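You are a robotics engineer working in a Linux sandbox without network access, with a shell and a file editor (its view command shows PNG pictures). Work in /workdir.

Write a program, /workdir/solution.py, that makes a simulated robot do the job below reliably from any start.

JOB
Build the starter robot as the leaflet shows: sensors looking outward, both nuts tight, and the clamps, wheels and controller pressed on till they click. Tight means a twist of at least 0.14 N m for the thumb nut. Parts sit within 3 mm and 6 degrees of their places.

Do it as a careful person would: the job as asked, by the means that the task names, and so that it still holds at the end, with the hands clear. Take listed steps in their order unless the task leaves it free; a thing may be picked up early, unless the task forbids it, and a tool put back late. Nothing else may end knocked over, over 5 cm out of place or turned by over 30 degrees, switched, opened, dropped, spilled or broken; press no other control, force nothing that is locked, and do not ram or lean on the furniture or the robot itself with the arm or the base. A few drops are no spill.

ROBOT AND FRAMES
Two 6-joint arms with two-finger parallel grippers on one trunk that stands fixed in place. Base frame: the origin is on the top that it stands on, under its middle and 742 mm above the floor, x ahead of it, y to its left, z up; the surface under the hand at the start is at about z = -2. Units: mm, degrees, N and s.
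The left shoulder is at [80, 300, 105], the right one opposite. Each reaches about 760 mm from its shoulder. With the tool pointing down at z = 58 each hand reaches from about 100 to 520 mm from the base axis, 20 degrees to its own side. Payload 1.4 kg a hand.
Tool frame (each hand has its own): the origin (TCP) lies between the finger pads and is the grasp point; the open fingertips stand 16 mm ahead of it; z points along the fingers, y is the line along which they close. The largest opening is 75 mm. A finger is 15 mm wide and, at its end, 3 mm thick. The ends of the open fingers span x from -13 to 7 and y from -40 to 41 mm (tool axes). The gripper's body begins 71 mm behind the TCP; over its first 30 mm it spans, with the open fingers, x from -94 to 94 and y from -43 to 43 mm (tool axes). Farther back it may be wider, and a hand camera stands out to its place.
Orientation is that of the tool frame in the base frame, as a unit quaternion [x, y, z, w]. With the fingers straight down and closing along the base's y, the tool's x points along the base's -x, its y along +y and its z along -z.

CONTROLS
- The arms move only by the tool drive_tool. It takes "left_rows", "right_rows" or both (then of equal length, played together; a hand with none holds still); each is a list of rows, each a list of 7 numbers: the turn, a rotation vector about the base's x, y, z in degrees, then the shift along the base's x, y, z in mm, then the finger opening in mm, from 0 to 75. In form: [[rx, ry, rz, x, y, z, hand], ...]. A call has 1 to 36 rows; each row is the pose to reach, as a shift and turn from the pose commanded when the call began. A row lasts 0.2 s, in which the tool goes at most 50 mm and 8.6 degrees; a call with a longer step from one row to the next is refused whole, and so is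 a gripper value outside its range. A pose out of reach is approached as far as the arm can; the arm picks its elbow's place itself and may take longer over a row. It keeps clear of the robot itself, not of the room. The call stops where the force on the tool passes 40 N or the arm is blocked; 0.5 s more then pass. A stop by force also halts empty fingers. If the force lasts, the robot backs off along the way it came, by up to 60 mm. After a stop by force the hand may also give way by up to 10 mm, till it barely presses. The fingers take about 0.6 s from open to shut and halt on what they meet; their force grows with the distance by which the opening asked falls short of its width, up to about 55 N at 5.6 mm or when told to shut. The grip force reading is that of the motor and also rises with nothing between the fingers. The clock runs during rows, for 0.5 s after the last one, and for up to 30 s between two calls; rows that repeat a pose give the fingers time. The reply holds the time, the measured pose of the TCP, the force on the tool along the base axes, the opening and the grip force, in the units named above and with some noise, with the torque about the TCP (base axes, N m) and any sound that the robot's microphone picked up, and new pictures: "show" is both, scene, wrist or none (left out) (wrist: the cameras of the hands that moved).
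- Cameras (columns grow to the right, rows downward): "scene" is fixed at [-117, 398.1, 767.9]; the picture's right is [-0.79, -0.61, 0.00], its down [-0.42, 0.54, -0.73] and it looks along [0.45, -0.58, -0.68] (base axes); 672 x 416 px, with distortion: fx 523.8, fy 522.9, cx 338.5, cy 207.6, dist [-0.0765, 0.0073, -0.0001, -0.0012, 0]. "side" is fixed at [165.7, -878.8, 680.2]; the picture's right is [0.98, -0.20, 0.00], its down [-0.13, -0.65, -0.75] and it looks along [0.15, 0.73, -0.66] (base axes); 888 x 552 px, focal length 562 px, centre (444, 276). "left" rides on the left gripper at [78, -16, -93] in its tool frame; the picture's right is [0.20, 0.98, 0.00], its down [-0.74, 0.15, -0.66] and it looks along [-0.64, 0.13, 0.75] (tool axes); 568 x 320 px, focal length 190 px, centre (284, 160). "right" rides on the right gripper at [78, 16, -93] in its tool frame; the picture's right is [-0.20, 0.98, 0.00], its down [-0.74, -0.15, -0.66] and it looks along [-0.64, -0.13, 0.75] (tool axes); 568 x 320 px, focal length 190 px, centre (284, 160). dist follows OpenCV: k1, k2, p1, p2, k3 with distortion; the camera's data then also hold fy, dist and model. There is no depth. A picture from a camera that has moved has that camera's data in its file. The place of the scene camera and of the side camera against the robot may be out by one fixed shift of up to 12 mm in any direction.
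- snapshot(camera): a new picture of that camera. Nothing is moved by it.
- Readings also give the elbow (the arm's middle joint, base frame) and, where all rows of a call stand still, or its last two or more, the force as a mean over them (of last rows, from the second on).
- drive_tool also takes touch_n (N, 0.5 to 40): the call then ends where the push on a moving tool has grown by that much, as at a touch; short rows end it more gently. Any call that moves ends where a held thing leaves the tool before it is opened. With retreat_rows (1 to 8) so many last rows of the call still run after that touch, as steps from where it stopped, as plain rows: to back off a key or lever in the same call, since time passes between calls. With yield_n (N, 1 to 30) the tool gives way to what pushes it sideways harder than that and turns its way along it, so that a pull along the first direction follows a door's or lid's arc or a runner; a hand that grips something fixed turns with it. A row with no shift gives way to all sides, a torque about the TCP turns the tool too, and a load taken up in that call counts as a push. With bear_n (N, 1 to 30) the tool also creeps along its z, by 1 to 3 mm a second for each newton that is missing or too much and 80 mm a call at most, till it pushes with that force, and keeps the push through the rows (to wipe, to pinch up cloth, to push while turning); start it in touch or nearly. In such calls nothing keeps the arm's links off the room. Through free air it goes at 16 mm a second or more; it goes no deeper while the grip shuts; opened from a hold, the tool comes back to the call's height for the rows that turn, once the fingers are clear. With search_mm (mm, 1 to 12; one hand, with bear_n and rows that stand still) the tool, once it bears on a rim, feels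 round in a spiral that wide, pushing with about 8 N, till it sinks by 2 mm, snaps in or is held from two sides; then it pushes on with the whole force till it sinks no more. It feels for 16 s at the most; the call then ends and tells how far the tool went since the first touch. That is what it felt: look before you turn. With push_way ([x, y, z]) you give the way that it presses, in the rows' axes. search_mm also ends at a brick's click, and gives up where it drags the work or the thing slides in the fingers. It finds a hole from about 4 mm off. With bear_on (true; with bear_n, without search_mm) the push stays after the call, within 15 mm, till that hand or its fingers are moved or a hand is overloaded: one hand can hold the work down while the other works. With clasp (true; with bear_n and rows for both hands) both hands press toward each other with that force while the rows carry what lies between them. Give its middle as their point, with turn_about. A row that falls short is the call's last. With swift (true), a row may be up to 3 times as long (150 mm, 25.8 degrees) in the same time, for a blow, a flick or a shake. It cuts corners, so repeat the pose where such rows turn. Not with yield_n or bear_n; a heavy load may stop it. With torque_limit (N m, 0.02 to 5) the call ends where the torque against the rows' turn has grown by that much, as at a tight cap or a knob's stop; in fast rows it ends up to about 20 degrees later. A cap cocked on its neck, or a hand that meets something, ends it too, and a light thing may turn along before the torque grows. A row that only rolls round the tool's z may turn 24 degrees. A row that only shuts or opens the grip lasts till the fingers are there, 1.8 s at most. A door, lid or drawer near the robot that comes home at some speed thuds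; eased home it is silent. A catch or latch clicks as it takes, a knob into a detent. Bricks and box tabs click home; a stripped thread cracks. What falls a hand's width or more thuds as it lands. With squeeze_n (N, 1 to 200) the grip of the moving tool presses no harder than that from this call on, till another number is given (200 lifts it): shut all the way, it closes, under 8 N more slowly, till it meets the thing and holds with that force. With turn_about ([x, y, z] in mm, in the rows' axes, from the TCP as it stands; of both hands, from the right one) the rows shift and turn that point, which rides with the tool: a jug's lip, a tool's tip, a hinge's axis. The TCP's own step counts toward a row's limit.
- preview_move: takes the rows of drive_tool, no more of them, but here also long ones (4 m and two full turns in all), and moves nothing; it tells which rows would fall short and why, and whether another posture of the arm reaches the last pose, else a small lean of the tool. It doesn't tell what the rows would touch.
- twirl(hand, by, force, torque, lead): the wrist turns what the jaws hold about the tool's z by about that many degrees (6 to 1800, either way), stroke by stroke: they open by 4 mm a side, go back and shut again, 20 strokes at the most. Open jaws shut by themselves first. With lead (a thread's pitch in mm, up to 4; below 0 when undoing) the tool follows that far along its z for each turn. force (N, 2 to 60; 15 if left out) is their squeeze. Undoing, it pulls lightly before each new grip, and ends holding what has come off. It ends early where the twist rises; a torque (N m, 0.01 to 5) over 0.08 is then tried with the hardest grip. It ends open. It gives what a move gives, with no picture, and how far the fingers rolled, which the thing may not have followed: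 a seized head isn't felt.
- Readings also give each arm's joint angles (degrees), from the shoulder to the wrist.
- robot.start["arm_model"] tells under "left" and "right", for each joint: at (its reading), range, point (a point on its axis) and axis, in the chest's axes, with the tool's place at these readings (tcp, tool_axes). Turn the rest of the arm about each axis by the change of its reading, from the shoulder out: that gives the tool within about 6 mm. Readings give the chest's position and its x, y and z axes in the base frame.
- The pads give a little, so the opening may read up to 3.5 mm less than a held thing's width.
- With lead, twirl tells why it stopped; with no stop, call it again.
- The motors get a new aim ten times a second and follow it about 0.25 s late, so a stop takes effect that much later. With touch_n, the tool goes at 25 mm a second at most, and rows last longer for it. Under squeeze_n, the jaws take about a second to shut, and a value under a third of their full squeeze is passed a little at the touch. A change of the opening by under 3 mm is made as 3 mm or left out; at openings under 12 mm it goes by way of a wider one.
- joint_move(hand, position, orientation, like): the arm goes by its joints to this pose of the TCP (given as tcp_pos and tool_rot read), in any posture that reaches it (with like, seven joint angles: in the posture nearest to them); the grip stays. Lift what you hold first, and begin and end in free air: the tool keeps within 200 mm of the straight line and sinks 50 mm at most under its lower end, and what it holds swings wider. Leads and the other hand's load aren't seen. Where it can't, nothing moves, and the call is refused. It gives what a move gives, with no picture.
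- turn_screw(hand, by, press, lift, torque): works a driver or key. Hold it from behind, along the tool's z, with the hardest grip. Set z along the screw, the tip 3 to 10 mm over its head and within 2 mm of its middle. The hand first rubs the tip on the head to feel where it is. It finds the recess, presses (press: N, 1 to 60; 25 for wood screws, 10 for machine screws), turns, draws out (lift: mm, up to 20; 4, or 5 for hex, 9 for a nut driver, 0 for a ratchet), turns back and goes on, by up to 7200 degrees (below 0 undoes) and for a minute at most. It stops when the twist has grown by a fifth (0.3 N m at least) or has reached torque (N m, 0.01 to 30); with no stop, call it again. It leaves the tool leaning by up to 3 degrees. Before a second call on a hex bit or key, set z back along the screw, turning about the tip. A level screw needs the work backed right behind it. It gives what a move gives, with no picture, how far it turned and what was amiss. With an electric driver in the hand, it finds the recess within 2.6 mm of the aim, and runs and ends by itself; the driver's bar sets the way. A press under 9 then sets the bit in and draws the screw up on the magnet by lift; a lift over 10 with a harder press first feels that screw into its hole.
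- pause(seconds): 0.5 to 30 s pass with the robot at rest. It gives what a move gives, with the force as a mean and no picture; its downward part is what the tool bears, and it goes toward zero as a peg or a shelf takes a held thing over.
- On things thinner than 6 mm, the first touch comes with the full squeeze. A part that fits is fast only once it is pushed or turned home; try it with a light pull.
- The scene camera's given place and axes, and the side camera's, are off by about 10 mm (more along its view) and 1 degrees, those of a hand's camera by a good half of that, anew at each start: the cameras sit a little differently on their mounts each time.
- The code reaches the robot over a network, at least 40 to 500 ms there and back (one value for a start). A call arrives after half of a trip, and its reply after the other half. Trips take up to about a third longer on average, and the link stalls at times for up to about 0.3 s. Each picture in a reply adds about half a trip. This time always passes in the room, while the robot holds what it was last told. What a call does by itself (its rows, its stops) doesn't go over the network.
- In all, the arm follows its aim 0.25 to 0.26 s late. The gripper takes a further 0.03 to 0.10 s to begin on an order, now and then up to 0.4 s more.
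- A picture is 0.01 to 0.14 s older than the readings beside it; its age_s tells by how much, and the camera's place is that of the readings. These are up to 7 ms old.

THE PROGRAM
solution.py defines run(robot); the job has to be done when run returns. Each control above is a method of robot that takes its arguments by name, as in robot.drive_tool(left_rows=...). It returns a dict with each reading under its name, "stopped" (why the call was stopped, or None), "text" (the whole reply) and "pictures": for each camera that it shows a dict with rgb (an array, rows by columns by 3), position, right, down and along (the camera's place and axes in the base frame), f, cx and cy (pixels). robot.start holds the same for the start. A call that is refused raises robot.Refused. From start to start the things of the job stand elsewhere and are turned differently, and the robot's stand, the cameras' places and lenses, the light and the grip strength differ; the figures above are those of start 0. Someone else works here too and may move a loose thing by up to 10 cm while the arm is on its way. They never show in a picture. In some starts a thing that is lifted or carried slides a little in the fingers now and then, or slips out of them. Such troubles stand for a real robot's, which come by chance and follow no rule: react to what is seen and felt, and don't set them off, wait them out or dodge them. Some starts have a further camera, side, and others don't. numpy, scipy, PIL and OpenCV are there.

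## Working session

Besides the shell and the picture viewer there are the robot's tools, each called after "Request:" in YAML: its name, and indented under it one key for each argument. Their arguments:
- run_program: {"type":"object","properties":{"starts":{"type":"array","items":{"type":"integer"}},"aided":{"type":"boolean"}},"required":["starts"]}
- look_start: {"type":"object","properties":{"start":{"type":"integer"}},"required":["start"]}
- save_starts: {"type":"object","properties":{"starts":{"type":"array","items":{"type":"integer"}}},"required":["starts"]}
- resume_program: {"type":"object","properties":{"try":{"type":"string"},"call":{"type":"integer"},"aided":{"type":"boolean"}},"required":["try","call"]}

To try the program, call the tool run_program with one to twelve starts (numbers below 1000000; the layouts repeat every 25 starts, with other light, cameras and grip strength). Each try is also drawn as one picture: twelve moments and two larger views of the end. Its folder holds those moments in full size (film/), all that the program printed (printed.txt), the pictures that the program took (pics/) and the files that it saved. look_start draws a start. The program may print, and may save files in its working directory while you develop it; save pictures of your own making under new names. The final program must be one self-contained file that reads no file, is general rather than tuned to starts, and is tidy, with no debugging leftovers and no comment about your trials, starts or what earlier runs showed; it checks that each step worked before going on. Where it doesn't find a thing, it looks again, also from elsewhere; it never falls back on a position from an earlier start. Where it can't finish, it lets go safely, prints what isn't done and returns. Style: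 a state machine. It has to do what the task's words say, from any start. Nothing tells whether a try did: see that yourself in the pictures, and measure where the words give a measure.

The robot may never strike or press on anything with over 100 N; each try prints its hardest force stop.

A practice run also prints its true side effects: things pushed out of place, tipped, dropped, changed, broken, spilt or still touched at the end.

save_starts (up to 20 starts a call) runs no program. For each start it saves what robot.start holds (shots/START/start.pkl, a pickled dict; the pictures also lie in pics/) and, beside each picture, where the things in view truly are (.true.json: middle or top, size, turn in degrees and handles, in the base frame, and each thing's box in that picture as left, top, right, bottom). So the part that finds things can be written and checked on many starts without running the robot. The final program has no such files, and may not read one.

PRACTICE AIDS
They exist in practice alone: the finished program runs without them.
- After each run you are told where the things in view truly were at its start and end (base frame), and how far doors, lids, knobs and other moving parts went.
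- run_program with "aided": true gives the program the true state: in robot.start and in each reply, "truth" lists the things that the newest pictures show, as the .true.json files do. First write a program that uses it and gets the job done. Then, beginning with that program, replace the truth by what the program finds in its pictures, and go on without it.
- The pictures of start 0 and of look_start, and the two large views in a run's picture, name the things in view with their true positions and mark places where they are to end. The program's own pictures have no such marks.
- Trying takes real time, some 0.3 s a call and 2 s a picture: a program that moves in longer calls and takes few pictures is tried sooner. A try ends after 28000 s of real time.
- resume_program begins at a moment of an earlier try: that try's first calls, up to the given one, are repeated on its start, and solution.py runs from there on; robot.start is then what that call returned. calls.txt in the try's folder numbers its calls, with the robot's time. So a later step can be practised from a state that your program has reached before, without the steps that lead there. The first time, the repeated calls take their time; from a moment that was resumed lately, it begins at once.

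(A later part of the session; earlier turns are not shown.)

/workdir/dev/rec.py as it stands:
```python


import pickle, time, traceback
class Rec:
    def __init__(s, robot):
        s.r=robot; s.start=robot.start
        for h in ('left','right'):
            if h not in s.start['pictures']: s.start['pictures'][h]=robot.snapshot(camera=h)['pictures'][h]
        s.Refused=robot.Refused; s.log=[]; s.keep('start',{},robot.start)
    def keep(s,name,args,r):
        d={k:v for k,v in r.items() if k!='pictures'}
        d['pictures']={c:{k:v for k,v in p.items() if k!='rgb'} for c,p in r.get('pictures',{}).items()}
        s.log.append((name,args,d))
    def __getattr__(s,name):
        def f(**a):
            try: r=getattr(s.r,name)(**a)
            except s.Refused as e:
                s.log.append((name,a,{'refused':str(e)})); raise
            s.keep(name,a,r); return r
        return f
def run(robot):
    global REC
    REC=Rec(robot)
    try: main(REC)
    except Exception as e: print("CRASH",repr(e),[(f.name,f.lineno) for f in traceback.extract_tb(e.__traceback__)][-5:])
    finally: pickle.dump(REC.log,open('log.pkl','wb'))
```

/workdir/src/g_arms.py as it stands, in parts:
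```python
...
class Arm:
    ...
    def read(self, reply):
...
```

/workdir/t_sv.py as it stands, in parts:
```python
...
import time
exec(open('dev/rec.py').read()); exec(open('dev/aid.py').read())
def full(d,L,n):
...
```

```bash
cd /workdir && cat src/k_skills.py src/l_fastening.py
```

```text
# ------------------------------------------------------------------ taking, setting down and fitting parts

HARDEST, HOME = 32.0, 1.7


class Handler(Planner):
    def watch(self, arm, reply, thing):
        """Takes in a picture that has to show the thing, and what the arm holds."""
        supports = self.look(arm, reply, thing)
        for wanted in (arm.held, thing):
            if wanted and supports[wanted] < SEEN * (0.5 if wanted is arm.held else 1):
                raise Lost(wanted)
        return supports

    def straddle(self, thing, stance, pose):
        """Brings the open fingers round the pinch of a stance at a pose in the frame of a thing."""
        arm, pinch = stance.arm, stance.grasp.pinch

        def tool(back):
            return self.over_floor(self.pose(thing) @ pose @ stance.twin @ stance.grasp.tool, pinch) @ shift(z=-back)

        self.watch(arm, self.travel(arm, arm.joints_for(tool(HOVER)), pinch.gap, show="wrist"), thing)
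        self.watch(arm, arm.move(tool(24), 12, show="wrist"), thing)
        arm.settle(tool(14), 2)
        self.watch(arm, arm.move(tool(9), 4, show="wrist"), thing)
        arm.settle(tool(0))

    def pick(self, thing, stance):
        arm, pinch = stance.arm, stance.grasp.pinch
        self.straddle(thing, stance, SAME)
        self.look(arm, arm.grip(pinch.width + 5, show="wrist"), thing)
        arm.grip(0, squeeze_n=30)
        pads = shift(z=-PAD) @ inv(arm.tool) @ self.pose(thing) @ stance.twin @ stance.grasp.tool @ shift(z=PAD)
        if not -4 < arm.gap - pinch.width < 2:
            arm.grip(pinch.gap)
            raise Lost(thing)
        self.odd *= 1 - around(self.middle(thing), 25)
        if thing.kind.name + " stand" in KINDS and thing.offset is SAME:
            self.things.append(Thing(KINDS[thing.kind.name + " stand"], thing.place, SAME))
        pads = to_pose(to_step(pads) * (0, 1, 0, 1, 0, 1))
        arm.held, arm.grasp, thing.place = thing, stance.grasp, None
        arm.first_hold = thing.offset = shift(z=PAD) @ pads @ shift(z=-PAD) @ inv(stance.grasp.tool)
        arm.move(shift(z=12) @ arm.tool @ shift(z=-3), 5)
        self.watch(arm, arm.move(shift(z=10) @ arm.tool @ shift(z=-25), show="wrist"), thing)
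        log(" picked", round(arm.gap - pinch.width, 1), to_step(thing.offset @ stance.grasp.tool))

    def release(self, arm, width):
        """Opens the fingers as far as leaves them the most room on both their sides."""
        arm.held, obstacles = None, self.obstacles(arm.held)
        gap = max(np.ceil(width + np.arange(1.2, 10)),
                  key=lambda gap: min(self.clearance(arm, arm.tool, gap, obstacles), (gap - width) / 2) - abs(gap - width - 5) / 50)
        arm.grip(gap)
        log(" release", gap - width, round(arm.gap - gap, 1))
        if arm.gap < gap - 1:
            gap = max(arm.gap - 1, width + 0.5)
            arm.grip(0)
            arm.grip(gap)

    def set_down(self, thing, stance):
        """Puts the held part on the table at a station."""
        arm, station = stance.arm, stance.station

        def tool(height):
            return shift(z=height) @ station.pose @ stance.twin @ inv(thing.offset)

        def height():
            return carry(self.pose(thing), thing.kind.solid.corners)[:, 2].min() - self.world.table

        self.watch(arm, self.travel(arm, arm.joints_for(tool(40)), show="wrist"), thing)
        self.watch(arm, arm.move(tool(9), 10, show="wrist"), thing)
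        arm.move(tool(4), 3)
        lag = arm.lag
        arm.move(shift(z=-height() - 4) @ arm.tool, 2.5)
        arm.ease((lag + arm.lag) / 2)
        log(" set", round(height(), 1))
        if height() > 4:
            self.odd += (self.shown + 1) * around(self.middle(thing), 15)
            raise Trouble(f"something lies where the {thing.kind.name} was to be put")
        lies = shift(*self.middle(thing) - carry(station.lies, thing.kind.solid.middle)) @ station.lies
        self.release(arm, stance.grasp.pinch.width)
        thing.place, thing.offset = self.world.new_place(), station.rest
        self.world.put(thing.place, lies @ inv(station.rest), (3, 3, 4))
        self.upset.add(thing.kind)
        arm.ease(lag)
        self.watch(arm, self.withdraw(arm), thing)

    def seat_tool(self, thing, stance, height, snuggle=-1.2):
        """The tool's pose with the held part that far short of its seat, and that far toward a wall that guides it in."""
        seat = stance.station.seat
        return self.pose(self.chassis) @ shift(*np.dot((height, snuggle), (seat.way, seat.wall))) @ seat.pose @ stance.twin @ inv(thing.offset)

    def seat_error(self, thing, stance):
        """The turn and shift of the held part from its seat, in the chassis' axes."""
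        middle = shift(*thing.kind.solid.middle)
        return apart(stance.station.seat.pose @ stance.twin @ middle, inv(self.pose(self.chassis)) @ self.pose(thing) @ middle)

    def seat_height(self, thing, stance):
        return self.seat_error(thing, stance)[3:] @ stance.station.seat.way

    def line_up(self, thing, stance):
        """Brings the held part to just short of where it meets its seat."""
        arm, seat = stance.arm, stance.station.seat
        for height in (9, 4.5, 1.8, 4, 1.8, 4, 1.8):
            self.watch(arm, arm.move(self.seat_tool(thing, stance, seat.entry + height), 6, show="wrist"), self.chassis)
            if height < 2 and length(np.cross(self.seat_error(thing, stance)[3:], seat.way)) < 0.8:
                break
        if length(self.seat_error(thing, stance)[3:] - np.multiply(seat.way, seat.entry)) > 7:
            raise Trouble(f"something is in the way of the {thing.kind.name}")
        log(" above", self.seat_error(thing, stance), truth(self, thing, stance))

    def touch_look(self, arm, reply, *fitted):
        """Takes in a picture after a touch that may have shifted the chassis."""
        self.world.loosen(self.chassis.place, 1.5)
        return self.look(arm, reply, self.chassis, *fitted)

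    def sink(self, thing, stance, lag):
        """Lets the held part into its seat as far as it goes under a light push; gives how far it has yet to go."""
        arm, seat, before = stance.arm, stance.station.seat, np.inf
        while seat.snug - 1 < (height := self.seat_height(thing, stance)) < before - 1:
            snuggle = -1.2 if height > seat.entry - 1.3 else 2.5 * (height > seat.snug + 0.5)
            before, postures = height, arm.line(self.seat_tool(thing, stance, min(height, seat.entry + 1) - 5, snuggle), 2)
            self.touch_look(arm, arm.send(np.add(postures + postures[-1:], lag), show="wrist"))
            log("  in", self.seat_error(thing, stance), arm.force, truth(self, thing, stance))
        return height

    def sweep(self, thing, stance, count):
        """Slides the held part, which rests on a rim, across the middle of its seat, each time a little differently."""
        arm, seat, start, axes = stance.arm, stance.station.seat, stance.arm.tool, self.pose(self.chassis)[:3, :3]
        miss, ray = self.seat_error(thing, stance)[3:], unit(self.middle(thing) - arm.camera[:3, 3]) @ axes
        rise, slope = np.clip(min(np.subtract(seat.rims, miss @ seat.way), key=abs), -1.5, 1.5), ray @ seat.way
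        miss += ray * rise * slope / (slope ** 2 + 0.1) + (0.1 + 0.12 * count) * np.cos(2.4 * count + np.array([0, np.pi / 2, 0]))
        across = axes @ (np.cross(seat.way, np.cross(seat.way, miss)) + np.sign(seat.entry - 1.3 - miss @ seat.way) * np.multiply(seat.wall, 1.5))
        for _ in range(9):
            arm.play(arm.line(shift(*unit(across) * 2.2) @ arm.tool, 1.2))
            if apart(start, arm.tool)[3:] @ unit(across) > length(across) + 0.9:
                break
        log("  wiggled", self.seat_error(thing, stance), arm.force, truth(self, thing, stance))

    def press(self, arm, lag, force):
        """Presses down with about this force and lets off again; gives the force to try next."""
        arm.ease(lag + arm.strain(arm.joints, (0, 0, -force)))
        felt = length(arm.force)
        self.touch_look(arm, arm.ease(lag, show="wrist"))
        return min(force * min(1.3, HARDEST / felt), 1.4 * HARDEST)

    def insert(self, thing, stance, attempt):
        """Feels the held part into its seat and presses it, if it is pressed from above; gives whether it is in."""
        arm, seat, clicks = stance.arm, stance.station.seat, self.clicks
        lag, force, presses = arm.lag, 20 if seat.snug else 8, 0
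        for count in range(9):
            height = self.sink(thing, stance, lag)
            if not seat.short and height < seat.snug + 2.5:
                force, presses = self.press(arm, lag, force), presses + 1
                log("  pushed", self.seat_error(thing, stance), round(force), truth(self, thing, stance))
                height = self.seat_height(thing, stance)
                thing.home = self.clicks > clicks if seat.hold else height < HOME
            if thing.home or presses > 3 or count > 4 + presses or (seat.short and height < seat.short + 1.2):
                break
            self.sweep(thing, stance, count + 2 * attempt)
        arm.ease(lag)
        return thing.home or height < seat.snug + 1.5

    def withdraw(self, arm):
        """Draws the opened fingers out of the work."""
        goal = arm.tool @ shift(z=-45)
        reply = arm.move(goal, 8, show="wrist")
        return arm.move(goal, 8, show="wrist") if reply["stopped"] else reply

    def fit(self, thing, stance):
        """Puts the held part into its seat and lets go."""
        arm, seat = stance.arm, stance.station.seat
        hover = shift(z=25) @ self.seat_tool(thing, stance, seat.entry + 3)
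        self.watch(arm, self.travel(arm, arm.joints_for(hover), show="wrist"), self.chassis)
        for attempt in range(4):
            self.line_up(thing, stance)
            if attempt == 3:
                raise Trouble(f"the {thing.kind.name} does not go in")
            if self.insert(thing, stance, attempt):
                break
        if seat.hold == "thread":
            raise Stop(self, thing, stance)
        height = 0 if thing.home else self.seat_height(thing, stance)
        self.release(arm, stance.grasp.pinch.width)
        thing.place, thing.offset, thing.seat = self.chassis.place, shift(*np.multiply(seat.way, height)) @ seat.pose, seat
        self.fitted.append(thing)
        self.inspect(arm, thing)

    def inspect(self, arm, thing):
        """Draws the hand off a fitted part and sees whether that is in its seat, and how deep."""
        supports = self.touch_look(arm, self.withdraw(arm), thing)
        height = apart(thing.seat.pose, thing.offset)[3:] @ thing.seat.way
        if not thing.seat.hold and supports[thing] > SEEN:
            thing.home = height < HOME
        if thing.home:
            thing.offset = thing.seat.pose
        log(" fitted", thing.kind.name, thing.home, round(height, 1), round(supports[thing], 2), truth(self, thing))


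# ------------------------------------------------------------------ making parts fast


class Fastener(Handler):
    def squeeze_on(self, wheel):
        """Presses a wheel home between its hub and the back of its motor."""
        motor = min((thing for thing in self.fitted if thing.kind is KINDS["motor"]), key=lambda thing: length(apart(thing.offset, wheel.offset)[3:]))
        stance, clicks = self.stance_at(AXLE_ENDS, self.pose(motor)), self.clicks
        arm = stance.arm
        self.straddle(self.chassis, stance, motor.offset)
        for force in (20, 35, 55):
            self.touch_look(arm, arm.grip(0, squeeze_n=force, show="wrist"))
            log("  squeezed", force, arm.gap, truth(self, wheel))
            if self.clicks > clicks:
                wheel.home, wheel.offset = True, wheel.seat.pose
                break
        self.release(arm, arm.gap + 1)
        self.inspect(arm, wheel)

    def press_on(self, thing):
        """Presses a part home from above with the shut fingertips."""
        top = shift(*carry(thing.offset, thing.kind.solid.middle)[:2], carry(thing.offset, thing.kind.solid.corners)[:, 2].max())
        stance, clicks, force = self.stance_at(FINGERTIPS, self.pose(self.chassis) @ top), self.clicks, 26 if thing.seat.snug else 10
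        arm = stance.arm
        self.straddle(self.chassis, stance, top)
        lag = arm.lag
        for _ in range(3):
            force = self.press(arm, lag, force)
            if self.clicks > clicks:
                thing.home = True
                break
        self.inspect(arm, thing)
```

```bash
cd /workdir && cat src/m_builder.py src/j_plans.py
```

```text
# ------------------------------------------------------------------ the state machine

PARTS = [kind for kind in KINDS.values() if kind.pinches]
PATIENCE = 4


class Builder(Fastener):
    """Each state is a method that does one step and gives the next state."""

    def __init__(self, robot):
        super().__init__(robot)
        self.part = self.taking = self.putting = self.trouble = None

    def build(self, state):
        while state and self.setbacks < PATIENCE:
            try:
                state = state()
            except Trouble as trouble:
                log("TROUBLE", trouble, where(trouble))
                self.trouble, self.setbacks, state = trouble, self.setbacks + 1, self.recover

    def open_seats(self):
        """The empty seats of the leaflet's first step that is not done."""
        empty = [seat for seat in SEATS if not any(thing.seat is seat for thing in self.fitted)]
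        return [seat for seat in empty if seat.kind is empty[0].kind]

    def orient(self):
        self.locate_leaflet()
        self.survey(PARTS, 36)
        self.refine_leaflet()
        return self.choose

    def choose(self):
        log("", save(self))
        seats = self.open_seats()
        if any(thing not in self.things for thing in self.fitted) or not self.all_of(KINDS["chassis"]):
            return self.seek_chassis
        if not all(thing.home for thing in self.fitted):
            return self.fasten
        if not seats:
            return None
        if all(thing.seat for thing in self.all_of(seats[0].kind)):
            return self.seek_part
        self.part, self.taking, self.putting = self.plan(seats)
        return self.deliver if self.holder(self.part) else self.take

    def seek_chassis(self):
        self.survey([KINDS["chassis"]], 25)
        if self.lacking([KINDS["chassis"]]):
            raise Trouble("the chassis was not found")
        for thing in self.fitted:
            thing.place = self.chassis.place
        self.things += self.fitted
        return self.choose

    def seek_part(self):
        kind = self.open_seats()[0].kind
        self.survey([kind], 6)
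        self.upset |= set(self.lacking([kind]))
        self.survey([kind], 25)
        if all(thing.seat for thing in self.all_of(kind)):
            raise Trouble(f"no {kind.name} was found")
        return self.choose

    def take(self):
        self.pick(self.part, self.taking)
        return self.deliver

    def deliver(self):
        if self.putting.station.seat:
            self.fit(self.part, self.putting)
            self.setbacks = 0
        else:
            self.set_down(self.part, self.putting)
        return self.choose

    def fasten(self):
        self.part = next(thing for thing in self.fitted if not thing.home)
        if self.part.kind is KINDS["wheel"]:
            self.squeeze_on(self.part)
        else:
            self.press_on(self.part)
        if not self.part.home:
            raise Trouble(f"the {self.part.kind.name} is not fast")
        return self.choose

    def recover(self):
        """Forgets what was lost and takes the hands up out of the work."""
        if isinstance(self.trouble, Lost):
            thing, arm = self.trouble.thing, self.holder(self.trouble.thing)
            if not arm or arm.gap < 6:
                self.forget(thing)
            if arm and arm.gap < 6:
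                arm.held = None
                self.upset.add(thing.kind)
        for arm in self.arms:
            if arm.tool[2, 3] < self.world.table + 75:
                arm.command = None
                arm.move(shift(z=10) @ arm.tool @ shift(z=arm.tool[2, 3] - self.world.table - 80), 8)
        return self.choose


# ------------------------------------------------------------------ choosing arms, grasps and places

LOOSE, HOVER = 3.0, 50.0
RELAY_COST = 12.0
HULL_CORNERS = HAND_HULL.corners[ConvexHull(HAND_HULL.corners).vertices]


@dataclass(eq=False)
class Stance:
    """How an arm holds a part at a station: the grasp, and which of the part's twins it is taken on."""
    station: "Station"
    arm: Arm
    grasp: Grasp
    twin: np.ndarray
    cost: float


class Station:
    """A pose of a part and the ways in which the arms can hold it there; their room is checked when they are asked for."""

    def __init__(self, room, kind, pose, obstacles, cost=0.0, seat=None, rest=None, lies=None):
        self.room, self.kind, self.pose, self.obstacles, self.checked = room, kind, pose, obstacles, {}
        self.seat, self.rest, self.lies = seat, rest, lies
        self.tools = (pose @ np.array(kind.twins))[None] @ np.array([grasp.tool for grasp in kind.grasps])[:, None]
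        self.hovers = self.tools @ shift(z=-HOVER)
        lean = np.arccos(np.clip(-self.tools[..., 2, 2], -1, 1)) / RAD
        cost = cost + (lean / (11 if seat else 20)) ** 2 + np.array([grasp.pinch.cost / 2 for grasp in kind.grasps])[:, None]
        cost = cost + room.dice.uniform(0, 4 * room.setbacks, cost.shape)
        if seat:
            chassis = pose @ inv(seat.pose)
            self.hovers = shift(*chassis[:3, :3] @ seat.way * (seat.entry + 3) + (0, 0, 25)) @ self.tools
            self.tools = shift(*chassis[:3, :3] @ seat.way * seat.short) @ self.tools
            cost = cost + 1 - self.tools[..., :2, 0] @ unit(chassis[:2, 3] - pose[:2, 3])
        height = (self.tools[..., 2, :3] @ HULL_CORNERS.T).min(-1) + self.tools[..., 2, 3] - room.world.table
        self.costs = []
        for arm in room.arms:
            off = room.world.state[FIRST[arm.hand] + OFFSETS]
            spare = np.minimum(*(joint_room(inverse(arm.hand, tools) - off) for tools in (self.tools, self.hovers)))
            crowded = np.maximum(320 - length(pose[:2, 3] - BASE[room.other(arm).hand][:2]), 0) / 6
            self.costs.append(np.where((spare > 4) & (lean < (3 if seat and seat.hold == "thread" else 62)) & (height > 2), cost + crowded + np.maximum(16 - spare, 0) ** 2 / 40, np.inf))
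        self.bounds = np.min(self.costs, axis=2)

    def best(self, side, index):
        """The cheapest stance with room for this arm and grasp, or None."""
        if (side, index) not in self.checked:
            arm, grasp, costs = self.room.arms[side], self.kind.grasps[index], self.costs[side][index]
            gap, best = grasp.pinch.width + LOOSE if self.seat else grasp.pinch.gap, None
            for twin in np.argsort(costs):
                if costs[twin] >= (best.cost if best else np.inf):
                    break
                tool, hover = self.room.over_floor(self.tools[index, twin], grasp.pinch), self.hovers[index, twin]
                spare = AMPLE if tool[2, 3] - self.tools[index, twin, 2, 3] < 5 else -1
                for pose in (tool, between(tool, hover, 0.3), hover):
                    spare = min(spare, self.room.clearance(arm, pose, gap, self.obstacles)) if spare > -1 else spare
                cost = costs[twin] + 6 * max(1.5 - spare, 0)
                if spare > (-0.5 if self.seat else 0.5) and cost < (best.cost if best else np.inf):
                    best = Stance(self, arm, grasp, self.kind.twins[twin], cost)
            self.checked[side, index] = best
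            self.bounds[side, index] = best.cost if best else np.inf
        return self.checked[side, index]


class InHand:
    """Stands for the station of a part that an arm holds already."""

    def __init__(self, arm):
        self.bounds = np.full((len(HANDS), len(arm.held.kind.grasps)), np.inf)
        misses = [length(to_step(arm.held.offset @ grasp.tool)) for grasp in arm.held.kind.grasps]
        key = HANDS.index(arm.hand), np.argmin(misses)
        self.bounds[key], self.checked = 0, {key: Stance(self, arm, arm.grasp, SAME, 0)}

    def best(self, side, index):
        return self.checked[side, index]


def carry_costs(heres, theres):
    """The least that it can cost to carry a part from each of some stations to each of others."""
    bounds = np.array([there.bounds for there in theres]).reshape(len(theres), -1)
    return np.array([(here.bounds.ravel() + bounds).min(1) for here in heres])


def settle(here, there):
    """The two stances that seem cheapest for a carry, or None if they had yet to be checked."""
    key = np.unravel_index((here.bounds + there.bounds).argmin(), here.bounds.shape)
    if key in here.checked and key in there.checked:
        return here.best(*key), there.best(*key)
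    if here.best(*key):
        there.best(*key)
    return None


def first_carry(starts, goals, relays=(), stops=0):
    """The cost and the first two stances of the cheapest way from a start to a goal with so many stops at relays."""
    legs = list(zip([starts] + [[take for _, take in relays]] * stops, [[put for put, _ in relays]] * stops + [goals]))
    while starts and goals and (relays or not stops):
        totals, sources = np.zeros(len(starts)), []
        for heres, theres in legs:
            costs = totals[:, None] + carry_costs(heres, theres)
            totals = costs.min(0)
            sources.append(costs.argmin(0))
        if np.isinf(totals.min()):
            break
        index, carries = totals.argmin(), []
        for (heres, theres), source in zip(legs[::-1], sources[::-1]):
            carries.append(settle(heres[source[index]], theres[index]))
            index = source[index]
        if all(carries):
            return totals.min(), carries[-1]
    return np.inf, None


class Planner(Surveyor):
    @property
    def chassis(self):
        return self.all_of(KINDS["chassis"])[0]

    def over_floor(self, tool, pinch):
        """The tool's pose, raised as far as its fingertips need to clear the floor of the pinch."""
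        lowest = carry(tool, finger_shape(round(pinch.gap))[0].corners)[:, 2].min()
        return shift(z=max(self.world.table + pinch.floor - lowest, 0)) @ tool

    def room_at(self, points, *ignored):
        """How far each of these points on the table is from the nearest thing."""
        outlines = [carry(pose, kind.skeleton) for kind, pose in self.obstacles(*ignored)]
        outlines += [FIXTURES.skeleton(15), CELLS[self.unexplained() > 0.25]]
        behind = carry(inv(self.pose(self.leaflet)), points)[:, 1] > -30
        return KDTree(np.vstack(outlines)[:, :2]).query(points[:, :2])[0] * (self.kit_area(points) > 0.4) * ~behind

    def free_spots(self, kind, *ignored):
        """Roomy places that were seen to be bare and that one arm or both reach well, each with a cost."""
        room = self.room_at(CELLS, *ignored) - kind.solid.radius
        strain = [(np.maximum(np.abs(length(CELLS[:, :2] - BASE[hand][:2]) - 330) - 70, 0) / 50) ** 2 for hand in HANDS]
        cost = np.where(room > 18, (np.maximum(70 - room, 0) / 25) ** 2 + 30 * np.maximum(0.8 - self.shown, 0), np.inf)
        cost += length(CELLS - self.middle(self.chassis)) / 150
        spots = {}
        for wanted in (*strain, sum(strain)):
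            total = cost + wanted
            for _ in range(3):
                spots[total.argmin()] = cost[total.argmin()]
                total = np.where(length(CELLS - CELLS[total.argmin()]) < 60, np.inf, total)
        return [(CELLS[index], cost) for index, cost in spots.items()]

    def relays(self, kind, *ignored):
        """Pairs of stations at which a part can be put down, if need be leaning so that it tips upright, and taken again."""
        obstacles, pairs = self.obstacles(*ignored), []
        for ((x, y, _), cost), (rest, leans) in itertools.product(self.free_spots(kind, *ignored), kind.stands()):
            for yaw in np.arange(0, kind.period(rest), 45):
                lies = shift(x, y, self.world.table) @ turn(z=yaw) @ rest
                take = Station(self, kind, lies, obstacles)
                for lean in leans:
                    pose = lies @ turn(y=lean)
                    pose = shift(z=self.world.table - carry(pose, kind.solid.corners)[:, 2].min()) @ pose
                    pairs.append((Station(self, kind, pose, obstacles, RELAY_COST + cost + (lean / 9) ** 2, rest=rest, lies=lies), take))
        return pairs

    def seat_stations(self, seats, chassis=None):
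        """The stations of these seats, with the chassis where it is or at another pose."""
        change = SAME if chassis is None else chassis @ inv(self.pose(self.chassis))
        built = [self.chassis, *self.fitted]
        obstacles = self.obstacles(*built) + [(thing.kind, change @ self.pose(thing)) for thing in built]
        return [Station(self, seat.kind, change @ self.pose(self.chassis) @ seat.pose, obstacles, seat=seat) for seat in seats]

    def stance_at(self, kind, pose, *ignored, seat=None):
        """The best stance for taking hold of a part at this pose."""
        station = Station(self, kind, pose, self.obstacles(*ignored), seat=seat)
        stances = first_carry([station], [station])[1]
        if not stances:
            raise Trouble(f"no hand gets at the {kind.name}")
        return stances[0]

    def plan(self, seats, regrasp=False):
        """The part to take next for one of these seats, and the stances to take it and to put it."""
        kind = seats[0].kind
        starts = ({InHand(arm): arm.held for arm in self.arms if arm.held} or
                  {Station(self, kind, self.pose(thing), self.obstacles(thing), 5 * (not thing.sure)): thing
                   for thing in self.all_of(kind) if self.loose(thing)})
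        goals, relays = self.seat_stations(seats), None
        cost, stances = first_carry(list(starts), goals)
        cost += 5 * RELAY_COST * regrasp
        for stops in (1, 2):
            if cost > (RELAY_COST + 8) * stops ** 2:
                relays = relays or self.relays(kind)
                cost, stances = min((cost, stances), first_carry(list(starts), goals, relays, stops), key=lambda way: way[0])
        if not stances:
            raise Trouble(f"no {kind.name} can be brought to its place")
        log("plan", kind.name, round(cost), stances[0].arm.hand, self.middle(starts[stances[0].station])[:2], stances[1].station.pose[:2, 3], tilts(stances))
        return starts[stances[0].station], *stances
```

```bash
cd /workdir && python3 - <<'E'
import re
p='dev/rec.py'; s=open(p).read()
s=s.replace('print("CRASH",repr(e),','print("CRASH",repr(e)[:150],'); open(p,'w').write(s)
E
ls runs | tail -5; grep -n "force\|stopp\|Trouble\|fitted\|trouble" runs/029_start19/dbg.txt | cut -c1-200 | head -40
```

```text
028_start19
028_start6
029_start11
029_start19
029_start6
8:38  fitted battery True 1.1 0.85 T[311, 26, 17]1/0 [ 1 -1  0]/2
17:65  fitted sensor True -1.0 0.53 T[314, 26, 17]1/0 [-3  1  3]/10
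25:88  fitted sensor False 2.2 0.53 T[312, 26, 17]1/0 [1 1 0]/3
26:104  fitted sensor False 2.2 0.12 T[310, 24, 17]13/0 [-1  0  0]/3
28:116    > stopped in row 7 (right hand): the force on the tool passed its limit at 65 N (the readings are from after the stop); the commanded pose is now the measured one
29:120  fitted sensor False 2.2 0.05 T[297, 49, 17]39/0 [-1 -1  0]/6
32:140  fitted sensor True -0.4 0.48 T[295, 58, 17]45/0 [-1  1  0]/4
40:165  fitted sensor False 4.0 0.61 T[296, 56, 17]45/0 [-1  1  2]/0
41:178  fitted sensor False 4.0 0.02 T[276, 75, 17]45/0 [0 1 2]/5
43:190    > stopped in row 10 (right hand): the force on the tool passed its limit at 40 N (the readings are from after the stop); the commanded pose is now the measured one
44:196  fitted sensor False 4.0 0.08 T[275, 70, 17]34/0 [0 0 0]/7
46:211  fitted sensor False 4.0 0.23 T[268, 79, 25]30/9 [ 1 -1 -9]/20
```

```bash
cd /workdir && cat runs/029_start19/dbg.txt | cut -c1-170; echo ------; cat runs/029_start6/dbg.txt | cut -c1-150 | sed -n 1,50p
```

```text
15 plan battery 1 left [344.2 334.7] [313.3   4.6] [0, 0]
25  picked -0.9 [-0.2  0.1  0.2 -0.9  0.3 -0.2]
31  above [-0.2  0.1 -0.  -0.  -0.3  4.5] T[309, 26, 17]1/0 [0 0 5]/1
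32   in [ 0.  -0.4 -0.   1.5  0.2  2.6] [ 3.  -1.1  1.4] T[309, 26, 17]1/0 [ 1 -1  3]/1
33   in [-0.1 -0.5 -0.   2.1 -0.3  1.9] [1.4 1.3 0.5] T[309, 26, 17]1/0 [ 2 -1  2]/1
35   pushed [ 0.2 -0.4 -0.9  0.1 -0.3  1. ] 10 T[310, 26, 18]2/1 [ 0 -1  0]/1
37  release 5.0 0.2
38  fitted battery True 1.1 0.85 T[311, 26, 17]1/0 [ 1 -1  0]/2
38 plan sensor 0 right [ 283.4 -277.4] [347.5 -23.3] [0, 0]
50  picked -0.9 [ 0.2  0.2 -0.2  1.5 -0.4  1. ]
57  above [-0.1 -0.2 -0.2  0.6 -0.2 10.3] T[311, 26, 17]1/0 [-1  2 11]/0
58   in [-0.  -0.3 -0.2 -0.  -0.8  5.8] [-1.6 -1.2 -0.3] T[311, 26, 17]1/0 [-1  1  7]/1
59   in [ 0.1 -0.5 -0.1  0.9 -0.4  4.8] [-0.7 -0.1 -0.1] T[311, 26, 17]1/0 [-1  2  6]/1
60   in [ 0.1 -0.5 -0.   0.8 -1.4  3.9] [0.4 0.5 3.2] T[311, 26, 17]1/0 [-1  1  5]/1
62   pushed [-0.1 -1.7 -0.6  2.8  0.3 -0.2] 26 T[315, 26, 23]1/11 [-2  1 -5]/2
64  release 10.0 0.1
65  fitted sensor True -1.0 0.53 T[314, 26, 17]1/0 [-3  1  3]/10
65 plan sensor 2 right [ 441.3 -160.8] [282.6 -25.1] [0, 0]
77  picked -0.6 [ 0.  -0.3  0.  -0.4 -0.2 -0.5]
81  above [-0.4  0.1 -0.4 -0.7 -0.1  8.9] T[314, 26, 17]1/0 [0 1 8]/0
82   in [ 0.1 -0.4  0.1 -0.3 -0.1  6.3] [2.  1.9 4.2] T[314, 26, 17]0/0 [1 0 5]/0
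83   in [ 0.  -0.3  0.1  0.3  0.1  6.1] [-0.1 -0.5  1.5] T[314, 26, 17]0/0 [1 0 5]/0
85   pushed [-0.9  0.4 -0.5 -1.1 -0.7  0.3] 26 T[312, 26, 19]0/4 [ 2  0 -2]/1
87  release 10.0 0.4
88  fitted sensor False 2.2 0.53 T[312, 26, 17]1/0 [1 1 0]/3
104  fitted sensor False 2.2 0.12 T[310, 24, 17]13/0 [-1  0  0]/3
104 TROUBLE the sensor is not fast [('fasten', 2039)]
116    > stopped in row 7 (right hand): the force on the tool passed its limit at 65 N (the readings are from after the stop); the commanded pose is now the measured one
120  fitted sensor False 2.2 0.05 T[297, 49, 17]39/0 [-1 -1  0]/6
120 TROUBLE the sensor is not fast [('fasten', 2039)]
123 TROUBLE the chassis is not where it was [('fasten', 2037), ('press_on', 1946), ('straddle', 1745), ('watch', 1735)]
140  fitted sensor True -0.4 0.48 T[295, 58, 17]45/0 [-1  1  0]/4
140 plan sensor 13 right [ 503.9 -224.4] [332.   10.1] [-11, -11]
150  picked -0.6 [ 0.  -0.6  0.1 -0.  -0.2 -1.1]
158  above [-0.1 -0.2  0.   0.  -0.2 11.5] T[295, 58, 17]45/0 [-1  2 10]/1
159   in [-0.2 -0.3  0.1  0.3  0.1  8.1] [0.8 0.4 0.5] T[295, 58, 17]45/0 [0 1 7]/1
160   in [-0.2 -0.4 -0.   0.2 -0.   7.2] [-0.1 -0.1  0.1] T[295, 58, 17]45/0 [0 1 6]/1
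162   pushed [-1.2  0.  -0.5 -0.9 -3.2  1.3] 26 T[298, 54, 26]44/11 [ 1  3 -8]/0
164  release 7.0 0.3
165  fitted sensor False 4.0 0.61 T[296, 56, 17]45/0 [-1  1  2]/0
178  fitted sensor False 4.0 0.02 T[276, 75, 17]45/0 [0 1 2]/5
178 TROUBLE the sensor is not fast [('fasten', 2039)]
190    > stopped in row 10 (right hand): the force on the tool passed its limit at 40 N (the readings are from after the stop); the commanded pose is now the measured one
196  fitted sensor False 4.0 0.08 T[275, 70, 17]34/0 [0 0 0]/7
196 TROUBLE the sensor is not fast [('fasten', 2039)]
211  fitted sensor False 4.0 0.23 T[268, 79, 25]30/9 [ 1 -1 -9]/20
211 TROUBLE the sensor is not fast [('fasten', 2039)]
215 TROUBLE the chassis is not where it was [('fasten', 2037), ('press_on', 1946), ('straddle', 1745), ('watch', 1735)]
------
32 plan battery 2 left [375.7 390.4] [340.8 -67.6] [-11, -11]
33 TROUBLE the battery is not where it was [('take', 2021), ('pick', 1753), ('straddle', 1745), ('watch', 1735)]
37 plan battery 5 left [324. 464.] [340.8 -68.1] [-11, -11]
48  picked -0.9 [-0.  -0.1  0.1  0.   0.  -0.9]
53  above [-0.4 -0.   0.   0.3 -0.2  4.7] T[356, -81, 23]-176/0 [-1  0  2]/0
54   in [-0.4 -0.2  0.1  0.8 -0.2  1.2] [0.5 0.1 1.9] T[357, -81, 23]-176/0 [ 0 -1 -1]/0
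55   in [-0.1  0.1  0.1  1.  -0.1  0.7] [ 0.3 -1.   2.1] T[357, -81, 23]-176/0 [ 0 -1 -1]/0
57   pushed [-0.2  0.1  0.1  1.4 -0.2  0.9] 10 T[357, -81, 23]-176/0 [ 0 -1 -2]/0
59  release 6.0 0.2
60  fitted battery True -0.2 0.9 T[357, -81, 23]-176/0 [ 0  0 -2]/0
60 plan sensor 0 right [ 424.2 -259.7] [337.9 -31.5] [0, 0]
71  picked -0.7 [ 0.2 -0.1  0.  -0.7 -0.6 -2. ]
75  above [ 0.3  0.1  0.3  0.3 -0.5  9. ] T[357, -81, 23]-176/0 [-1 -1 10]/2
76   in [-0.5 -0.   0.   0.8 -0.4  6.1] [-0.1 -0.5  0. ] T[357, -81, 23]-176/0 [0 0 6]/2
77   in [-0.7 -0.2  0.3  1.7 -0.5  5.7] [-0.7 -1.2 -0.5] T[357, -81, 23]-176/0 [0 0 5]/1
79   pushed [-0.8 -0.3 -0.1  1.  -0.   4.2] 26 T[357, -81, 23]-176/0 [0 0 3]/1
82   wiggled [-0.6 -0.6 -0.1 -2.1 -3.   4. ] [-1.  -0.1 -0.5] T[359, -77, 23]-176/0 [-1  1  3]/1
83   in [-0.6  0.2  0.   1.1  0.1  3.7] [0.8 1.6 1.8] T[359, -77, 23]-176/0 [0 1 3]/1
85   pushed [-0.9  0.1 -0.2  1.4  0.4  1.6] 34 T[359, -77, 23]-176/0 [0 1 1]/1
87  release 10.0 0.2
88  fitted sensor True 0.7 0.55 T[359, -78, 23]-176/0 [0 0 1]/1
88 plan sensor 2 right [ 269.  -349.5] [309.6 -38.4] [0, 0]
97  picked -0.7 [ 0.2 -0.4 -0.1 -1.5 -1.1 -1.2]
103  above [ 0.1 -0.1 -0.   0.1  0.5 10.4] T[359, -78, 23]-176/0 [0 1 9]/2
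104   in [-0.2  0.4  0.  -0.4 -0.7  6.2] [1.9 1.2 2.1] T[359, -78, 23]-176/0 [-1  0  5]/1
105   in [-0.4  0.8 -0.  -0.8 -0.4  6.1] [0.5 0.2 3.4] T[359, -78, 23]-176/0 [-1  0  5]/1
107   pushed [-0.7  0.1  1.   0.5 -1.4  0.6] 26 T[356, -78, 27]-176/7 [-2  0 -4]/1
109  release 5.0 0.5
110  fitted sensor False 2.9 0.52 T[356, -78, 23]-176/0 [-2  1  1]/7
119    > stopped in row 11 (right hand): the force on the tool passed its limit at 58 N (the readings are from after the stop); the commanded pose is 
125  fitted sensor True -8.6 0.37 T[354, -93, 23]169/0 [1 0 0]/6
125 plan sensor 17 right [ 443.3 -126.4] [360. 125.] [-23, -23]
137  picked -1.0 [ 0.1 -0.  -0.1 -0.5 -1.1  0. ]
143  set -0.1
144  release 10.0 0.2
146 plan sensor 1 left [360.5 122.4] [370.3 -34.7] [0, 0]
159  picked -1.0 [-0.  -0.  -0.   0.4  0.1  0.3]
168  above [-0.7 -1.1 -0.3  4.8 -2.6  8. ] T[354, -93, 23]169/0 [ 6 -1  8]/1
169   in [-0.3 -0.5 -0.3  3.8 -1.6  7.6] [ 0.9 -1.5  3.3] T[354, -93, 23]169/0 [5 0 8]/0
171   wiggled [-0.1 -0.2  0.  -1.2  0.6  5.3] [-1.5  1.9 -0.1] T[354, -94, 23]168/0 [1 1 5]/0
172   in [ 0.2  0.4  0.8 -0.1 -0.4  5.2] [ 1.9 -2.1  2.4] T[354, -94, 23]168/0 [1 0 5]/1
174   pushed [-0.  -0.1  0.9 -0.1 -0.7 -0.1] 26 T[354, -94, 23]168/0 [ 0 -1  0]/0
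176  release 10.0 -0.1
177  fitted sensor True -0.6 0.78 T[354, -94, 23]168/0 [1 0 0]/1
177 plan spacer 0 right [ 158.9 -146.9] [ 362.7 -148.7] [0, 0]
190  picked -1.1 [ 0.2  0.3 -0.   0.6 -0.8 -0.2]
194  above [-0.  -0.  -0.2  0.4  0.1 38.4] T[354, -94, 23]168/0 [ 1  1 38]/1
195   in [ 0.1 -0.3  0.4 -0.3 -0.3 33. ] [-0.5  0.   1.4] T[353, -94, 23]168/0 [-1 -1 33]/1
196   in [ 0.1 -0.4  0.4 -0.2 -0.3 28.7] [-0.6  0.4  0. ] T[354, -94, 23]168/0 [ 0  0 28]/1
197   in [ 0.1 -0.3  0.5 -0.2 -0.3 26.3] [ 0.2 -0.3  1.8] T[354, -94, 23]168/0 [ 0  1 26]/1
```

```bash
cd /workdir && cat src/c_shapes.py | sed -n 20,71p; cat ins.py; cat src/i_eyes.py
```

```text
               for xs in ((5.75, 16.4), (31.6, 45.5)) for side in (-1, 1)],
             box((42.4, 45.5), (AXLE - 8.4, AXLE + 8.4), (0, 5.1), BLUE),
             rod(*POSTS[0], 2.2, (0, 29), STEEL, 10), cone(*POSTS[0], (2.2, 1.3), (29, 31), STEEL, 10),
             rod(*POSTS[2], 2.4, (0, 35), STEEL, 10), cone(*POSTS[2], (2.4, 1.5), (35, 37.3), STEEL, 10)])]))
MOTOR = Solid(placed(shift(z=8) @ ALONG_X, [
    box((-7.2, 7.2), (-7.2, 7.2), (-18.2, -16.2), BLACK), box((-7.5, 7.5), (-7.5, 7.5), (-16.2, 3.4), STEEL),
    box((-8, 8), (-8, 8), (3.4, 18.1), BRASS), rod(0, 0, 1.4, (18.1, 33), GLINT, 8)]))
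CLAMP = Solid([box((-9.4, -6.5), (-11.45, 11.45), (0, 13.8), ORANGE),
               *[box((-6.5, 9.4), (side * 8.35, side * 11.45), (0, 13.8), ORANGE) for side in (-1, 1)]])
WHEEL = Solid(placed(shift(z=24) @ ALONG_X, [
    rod(0, 0, 20, (-5.4, 5.4), BLACK, 24), rod(0, 0, 16, (-5.9, 0), CREAM, 24), rod(0, 0, 16, (0, 5.9), SPOKES, 24),
    rod(0, 0, 2.8, (-5.92, -5.9), DARK, 12)]))
BATTERY = Solid([box((-21.9, 21.9), (-11, 11), (0, 15), YELLOW), box((-17, 17), (-8, 8), (15, 15.02), WHITE)])
SENSOR = Solid([box((-7, 7), (-2.5, 2.5), (0, 8), BLACK), box((-9, 9), (-3.9, 3.9), (8, 28), BLACK),
                box((-8.8, 8.8), (3.9, 4.1), (8.2, 27.8), GREEN),
                *ball(4.5, -5.9, 18.6, 3.4, RED), *ball(-4.5, -5.9, 18.6, 3.4, WHITE)])
SPACER = Solid([rod(0, 0, 6, (0, 23.9), CREAM), rod(0, 0, 2.9, (23.9, 23.92), GREY, 12)])
DECK = Solid([box((-41.9, 41.9), (-27.9, 27.9), (12, 14), JADE), prism([(-5.5, -20.2), (0, -26.8), (5.5, -20.2)], (14, 14.02), WHITE),
              *paired([box((4.8, 10.4), (-17.4, 17.4), (14, 21.6), BLACK), box((20.7, 32.8), (-6.9, 5.2), (14, 15.1), DARK),
                       rod(37.2, -2, 2.5, (14, 19.6), STEEL, 10),
                       *[rod(x, y - AXLE, radius, (14, top), colour, 12) for x, y in POSTS[::2]
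                         for radius, top, colour in ((4.85, 14.02, BRONZE), (2.8, 14.04, GREY))]])])
NUT = Solid([rod(0, 0, 5.8, (0, 5.6), BRONZE), rod(0, 0, 11, (5.6, 15), BRASS, 20), rod(0, 0, 2.5, (15, 15.02), BLACK, 12)])
CONTROLLER = Solid([box((-10, 10), (-18.5, 18.5), (7, 8.6), NAVY), box((-6.8, 6.8), (-12.8, 4.5), (8.6, 17.6), STEEL),
                    box((-4, 4), (13, 18.8), (8.6, 11.8), WHITE), *paired([box((7, 8.2), (-15, 15), (0, 7), BRONZE)])])
STRIP = Solid([box((-70, 70), (-18, 18), (0, 2), WHITE),
               *[piece for x in (-52, 0, 52) for piece in placed(shift(x), rim(7.8, 3, 2.6, (2, 8), WHITE))]])
WHEEL_STAND = Solid([box((-18, 18), (-24, 24), (0, 3), WHITE), box((-9, 9), (-16, 16), (3, 12), WHITE)])
DECK_STAND = Solid([rod(0, 0, 42, (0, 12), WHITE)])
LEAFLET = Solid([(np.array([[(x, 0, 0), (x, 190, 0), (x, 152, 264)] for x in (-214, 214)], float), CREAM)])

# ------------------------------------------------------------------ the gripper, in the tool's frame

MOUNTS = {"left": to_pose([-34.2, -28.0, 74.85, 78.2, -15.5, -92.3]), "right": to_pose([-29.45, -36.05, 96.8, 78.8, 15.9, -93.4])}
FINGER_RINGS = np.array([[(front, inner, z), (front - 0.04 * (outer - inner), outer, z), (back, outer, z), (back, inner, z)]
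                         for z, front, back, inner, outer in ((16, 6.15, -5.05, -0.1, 2.85), (-10.9, 6.58, -30.07, 0.85, 7.4),
                                                              (-53.1, 7.18, -69.32, 4.1, 24.9), (-60.9, 7.29, -76.57, 4.7, 24.85))])


def fingers(gap, padding=0.0):
    """The two fingers, with their sloping backs padded by so much."""
    rings = FINGER_RINGS - padding * np.outer((0.2, 1, 1, 1), (0, 0, 1, 1))[..., None] * (1, 0, 0)
    finger = placed(shift(y=gap / 2), [(rings[index:index + 2], DARK) for index in range(3)])
    return Solid(finger + placed(np.diag([1.0, -1, 1, 1]), finger))


def housing(hand, gap):
    side = 1 if hand == "left" else -1
    return Solid([box((-88, -6), (-48, 48), (-100, -63), DARK),
                  box((-18, 13), (side * (gap / 2 + 29), side * (gap / 2 - 30)), (-75, -55), DARK)])


# ins.py RUN from to : compact insertion trace
import sys,re
out=[]
for l in open(f'/workdir/runs/{sys.argv[1]}/dbg.txt'):
    n=int(l.split()[0])
    if not int(sys.argv[2])<=n<=int(sys.argv[3]): continue
    w=l.split()[1]; v=re.findall(r'\[([^\]]*)\]',l)
    if w=='plan': out.append('\n'+l.strip()[:70]+'\n')
    elif w in('above','in','wiggled','pushed','tap'):
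        e=v[0].split(); out.append(('\n %d '%n if w=='above' else '')+w[0]+'('+','.join(e[3:])+') ')
    elif w in ('>','TROUBLE','fitted'): out.append(' '.join(l.split()[1:])[:70]+' ')
print(''.join(out))
# ------------------------------------------------------------------ keeping track of things with the hand cameras

SEEN, WELL_SEEN = 0.3, 0.5
NUDGES = np.array([(0, 0, 0), (2, 2, 2), (7, 7, 5)])
SLIPS = np.array([(0.7, 1.5, 0.8, 0.5, 0.6, 0.5, 1), (0.7, 1.5, 0.8, 2, 0.6, 2, 5), (2, 10, 2, 3, 0.6, 3, 5)])


class Watcher(Room):
    def find_mount(self, arm, pictures):
        """Finds how the camera sits on the hand from the fingers in (picture, gap, up) triples."""
        usual = pose = inv(MOUNTS[arm.hand])
        firmness = 1 / np.array([0.4, 0.4, 0.4, 3, 3, 7]) ** 2
        for reach, blur in ((24, 10), (20, 8), (14, 5), (10, 3), (6, 2), (4, 1), (3, 0.6)):
            matches = [Match(picture, [(fingers(gap), pose), (housing(arm.hand, gap), pose)], 0, up, reach)
                       for picture, gap, up in pictures]
            for _ in range(4):
                back = restep(inv(pose))
                weight, pull = (np.mean(terms, 0) for terms in zip(*[match.pull(pose, blur) for match in matches]))
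                pose = pose @ to_pose(np.linalg.solve(weight + (back.T * firmness) @ back,
                                                      pull + back.T @ (firmness * to_step(usual @ inv(pose)))))
        arm.mount = inv(pose)

    def in_view(self, arm, picture, farthest):
        """The things that the picture should show, the largest first."""
        sizes = {}
        for thing in self.things:
            middle = carry(inv(arm.camera) @ self.pose(thing), thing.kind.solid.middle)
            size = thing.kind.solid.radius / max(middle[2], 1) * picture.f
            if middle[2] > 30 and length(middle) < farthest + thing.kind.solid.radius and picture.holds(picture.project(middle), -size / 2):
                sizes[thing] = size
        return sorted(sizes, key=sizes.get, reverse=True)

    def scene(self, arm, things):
        view, hand = inv(arm.camera), inv(arm.mount)
        return ([(thing.kind.solid, view @ self.pose(thing)) for thing in things] +
                [(fingers(arm.gap), hand), (housing(arm.hand, arm.gap), hand)])

    def sighting(self, arm, picture, things, thing, doubts, enough=WELL_SEEN):
        """Fits a thing under ever wider doubts till it is well seen; gives the best fit and the index of its doubt."""
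        scene, which, best = self.scene(arm, things), things.index(thing), (Sighting(SAME), 0)
        for index, doubt in enumerate(doubts):
            seen = sight(picture, scene, which, arm.camera[2, :3], doubt + shape_doubt(*scene[which]), gloss=0.6)
            if seen.count > 15 and seen.support > 1.15 * best[0].support:
                best = seen, index
            if best[0].support > enough:
                break
        return best

    def track(self, arm, picture, things, thing, nudges):
        """Fits a thing on the table where it is expected, or else as if nudged, and learns from it; gives its support."""
        slopes = self.world.slopes(arm.hand, arm.joints, thing.place, self.pose(thing))
        doubt, own = slopes @ self.world.cov @ slopes.T, slopes[:, thing.place]
        seen, index = self.sighting(arm, picture, things, thing, [2 * doubt + own * nudge ** 2 @ own.T for nudge in nudges])
        if seen.support > SEEN:
            self.world.loosen(thing.place, nudges[index])
            self.world.learn(slopes, seen.weight, seen.pull)
        return seen.support

    def track_held(self, arm, picture, things):
        """Fits the thing in the fingers, which may have slid, most of all up or down; gives its support."""
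        thing, up = arm.held, np.r_[0, 0, 0, arm.tool[2, :3] * (1, 0, 1)]
        thing.offset = arm.first_hold
        ways = restep(shift(z=-PAD) @ thing.offset) @ np.c_[np.eye(6), up]
        doubts = [ways * spread ** 2 @ ways.T for spread in SLIPS]
        seen, index = self.sighting(arm, picture, things, thing, doubts, SEEN)
        if seen.support > SEEN:
            thing.offset = thing.offset @ to_pose(seen.step(thing.kind.solid, doubts[index]))
        return seen.support

    def track_fitted(self, arm, picture, things, thing):
        """Fits a part in its seat, out of which it may stand; gives its support."""
        way = np.r_[0, 0, 0, thing.seat.way @ thing.offset[:3, :3]]
        doubt = np.diag([1, 1, 1, 0.1, 0.1, 0.1]) + 3 ** 2 * np.outer(way, way)
        seen, _ = self.sighting(arm, picture, things, thing, [doubt])
        if seen.support > SEEN:
            thing.offset = thing.offset @ to_pose(way * (way @ seen.step(thing.kind.solid, doubt)))
        return seen.support

    def look(self, arm, reply, *wanted):
        """Takes in the picture of a reply; gives the support of each thing that it tried."""
        picture = Picture(reply["pictures"][arm.hand])
        things = self.in_view(arm, picture, 300)
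        loose = [thing for thing in things if thing.kind.pinches and not thing.seat and not self.holder(thing) and thing not in wanted]
        supports = {thing: self.track_fitted(arm, picture, things, thing) if thing.seat else
                    self.track(arm, picture, things, thing, NUDGES if thing in wanted else NUDGES[:1])
                    for thing in [*wanted, *loose[:3]] if thing in things and not self.holder(thing)}
        if arm.held in things:
            supports[arm.held] = self.track_held(arm, picture, things)
        return collections.defaultdict(float, supports)
```

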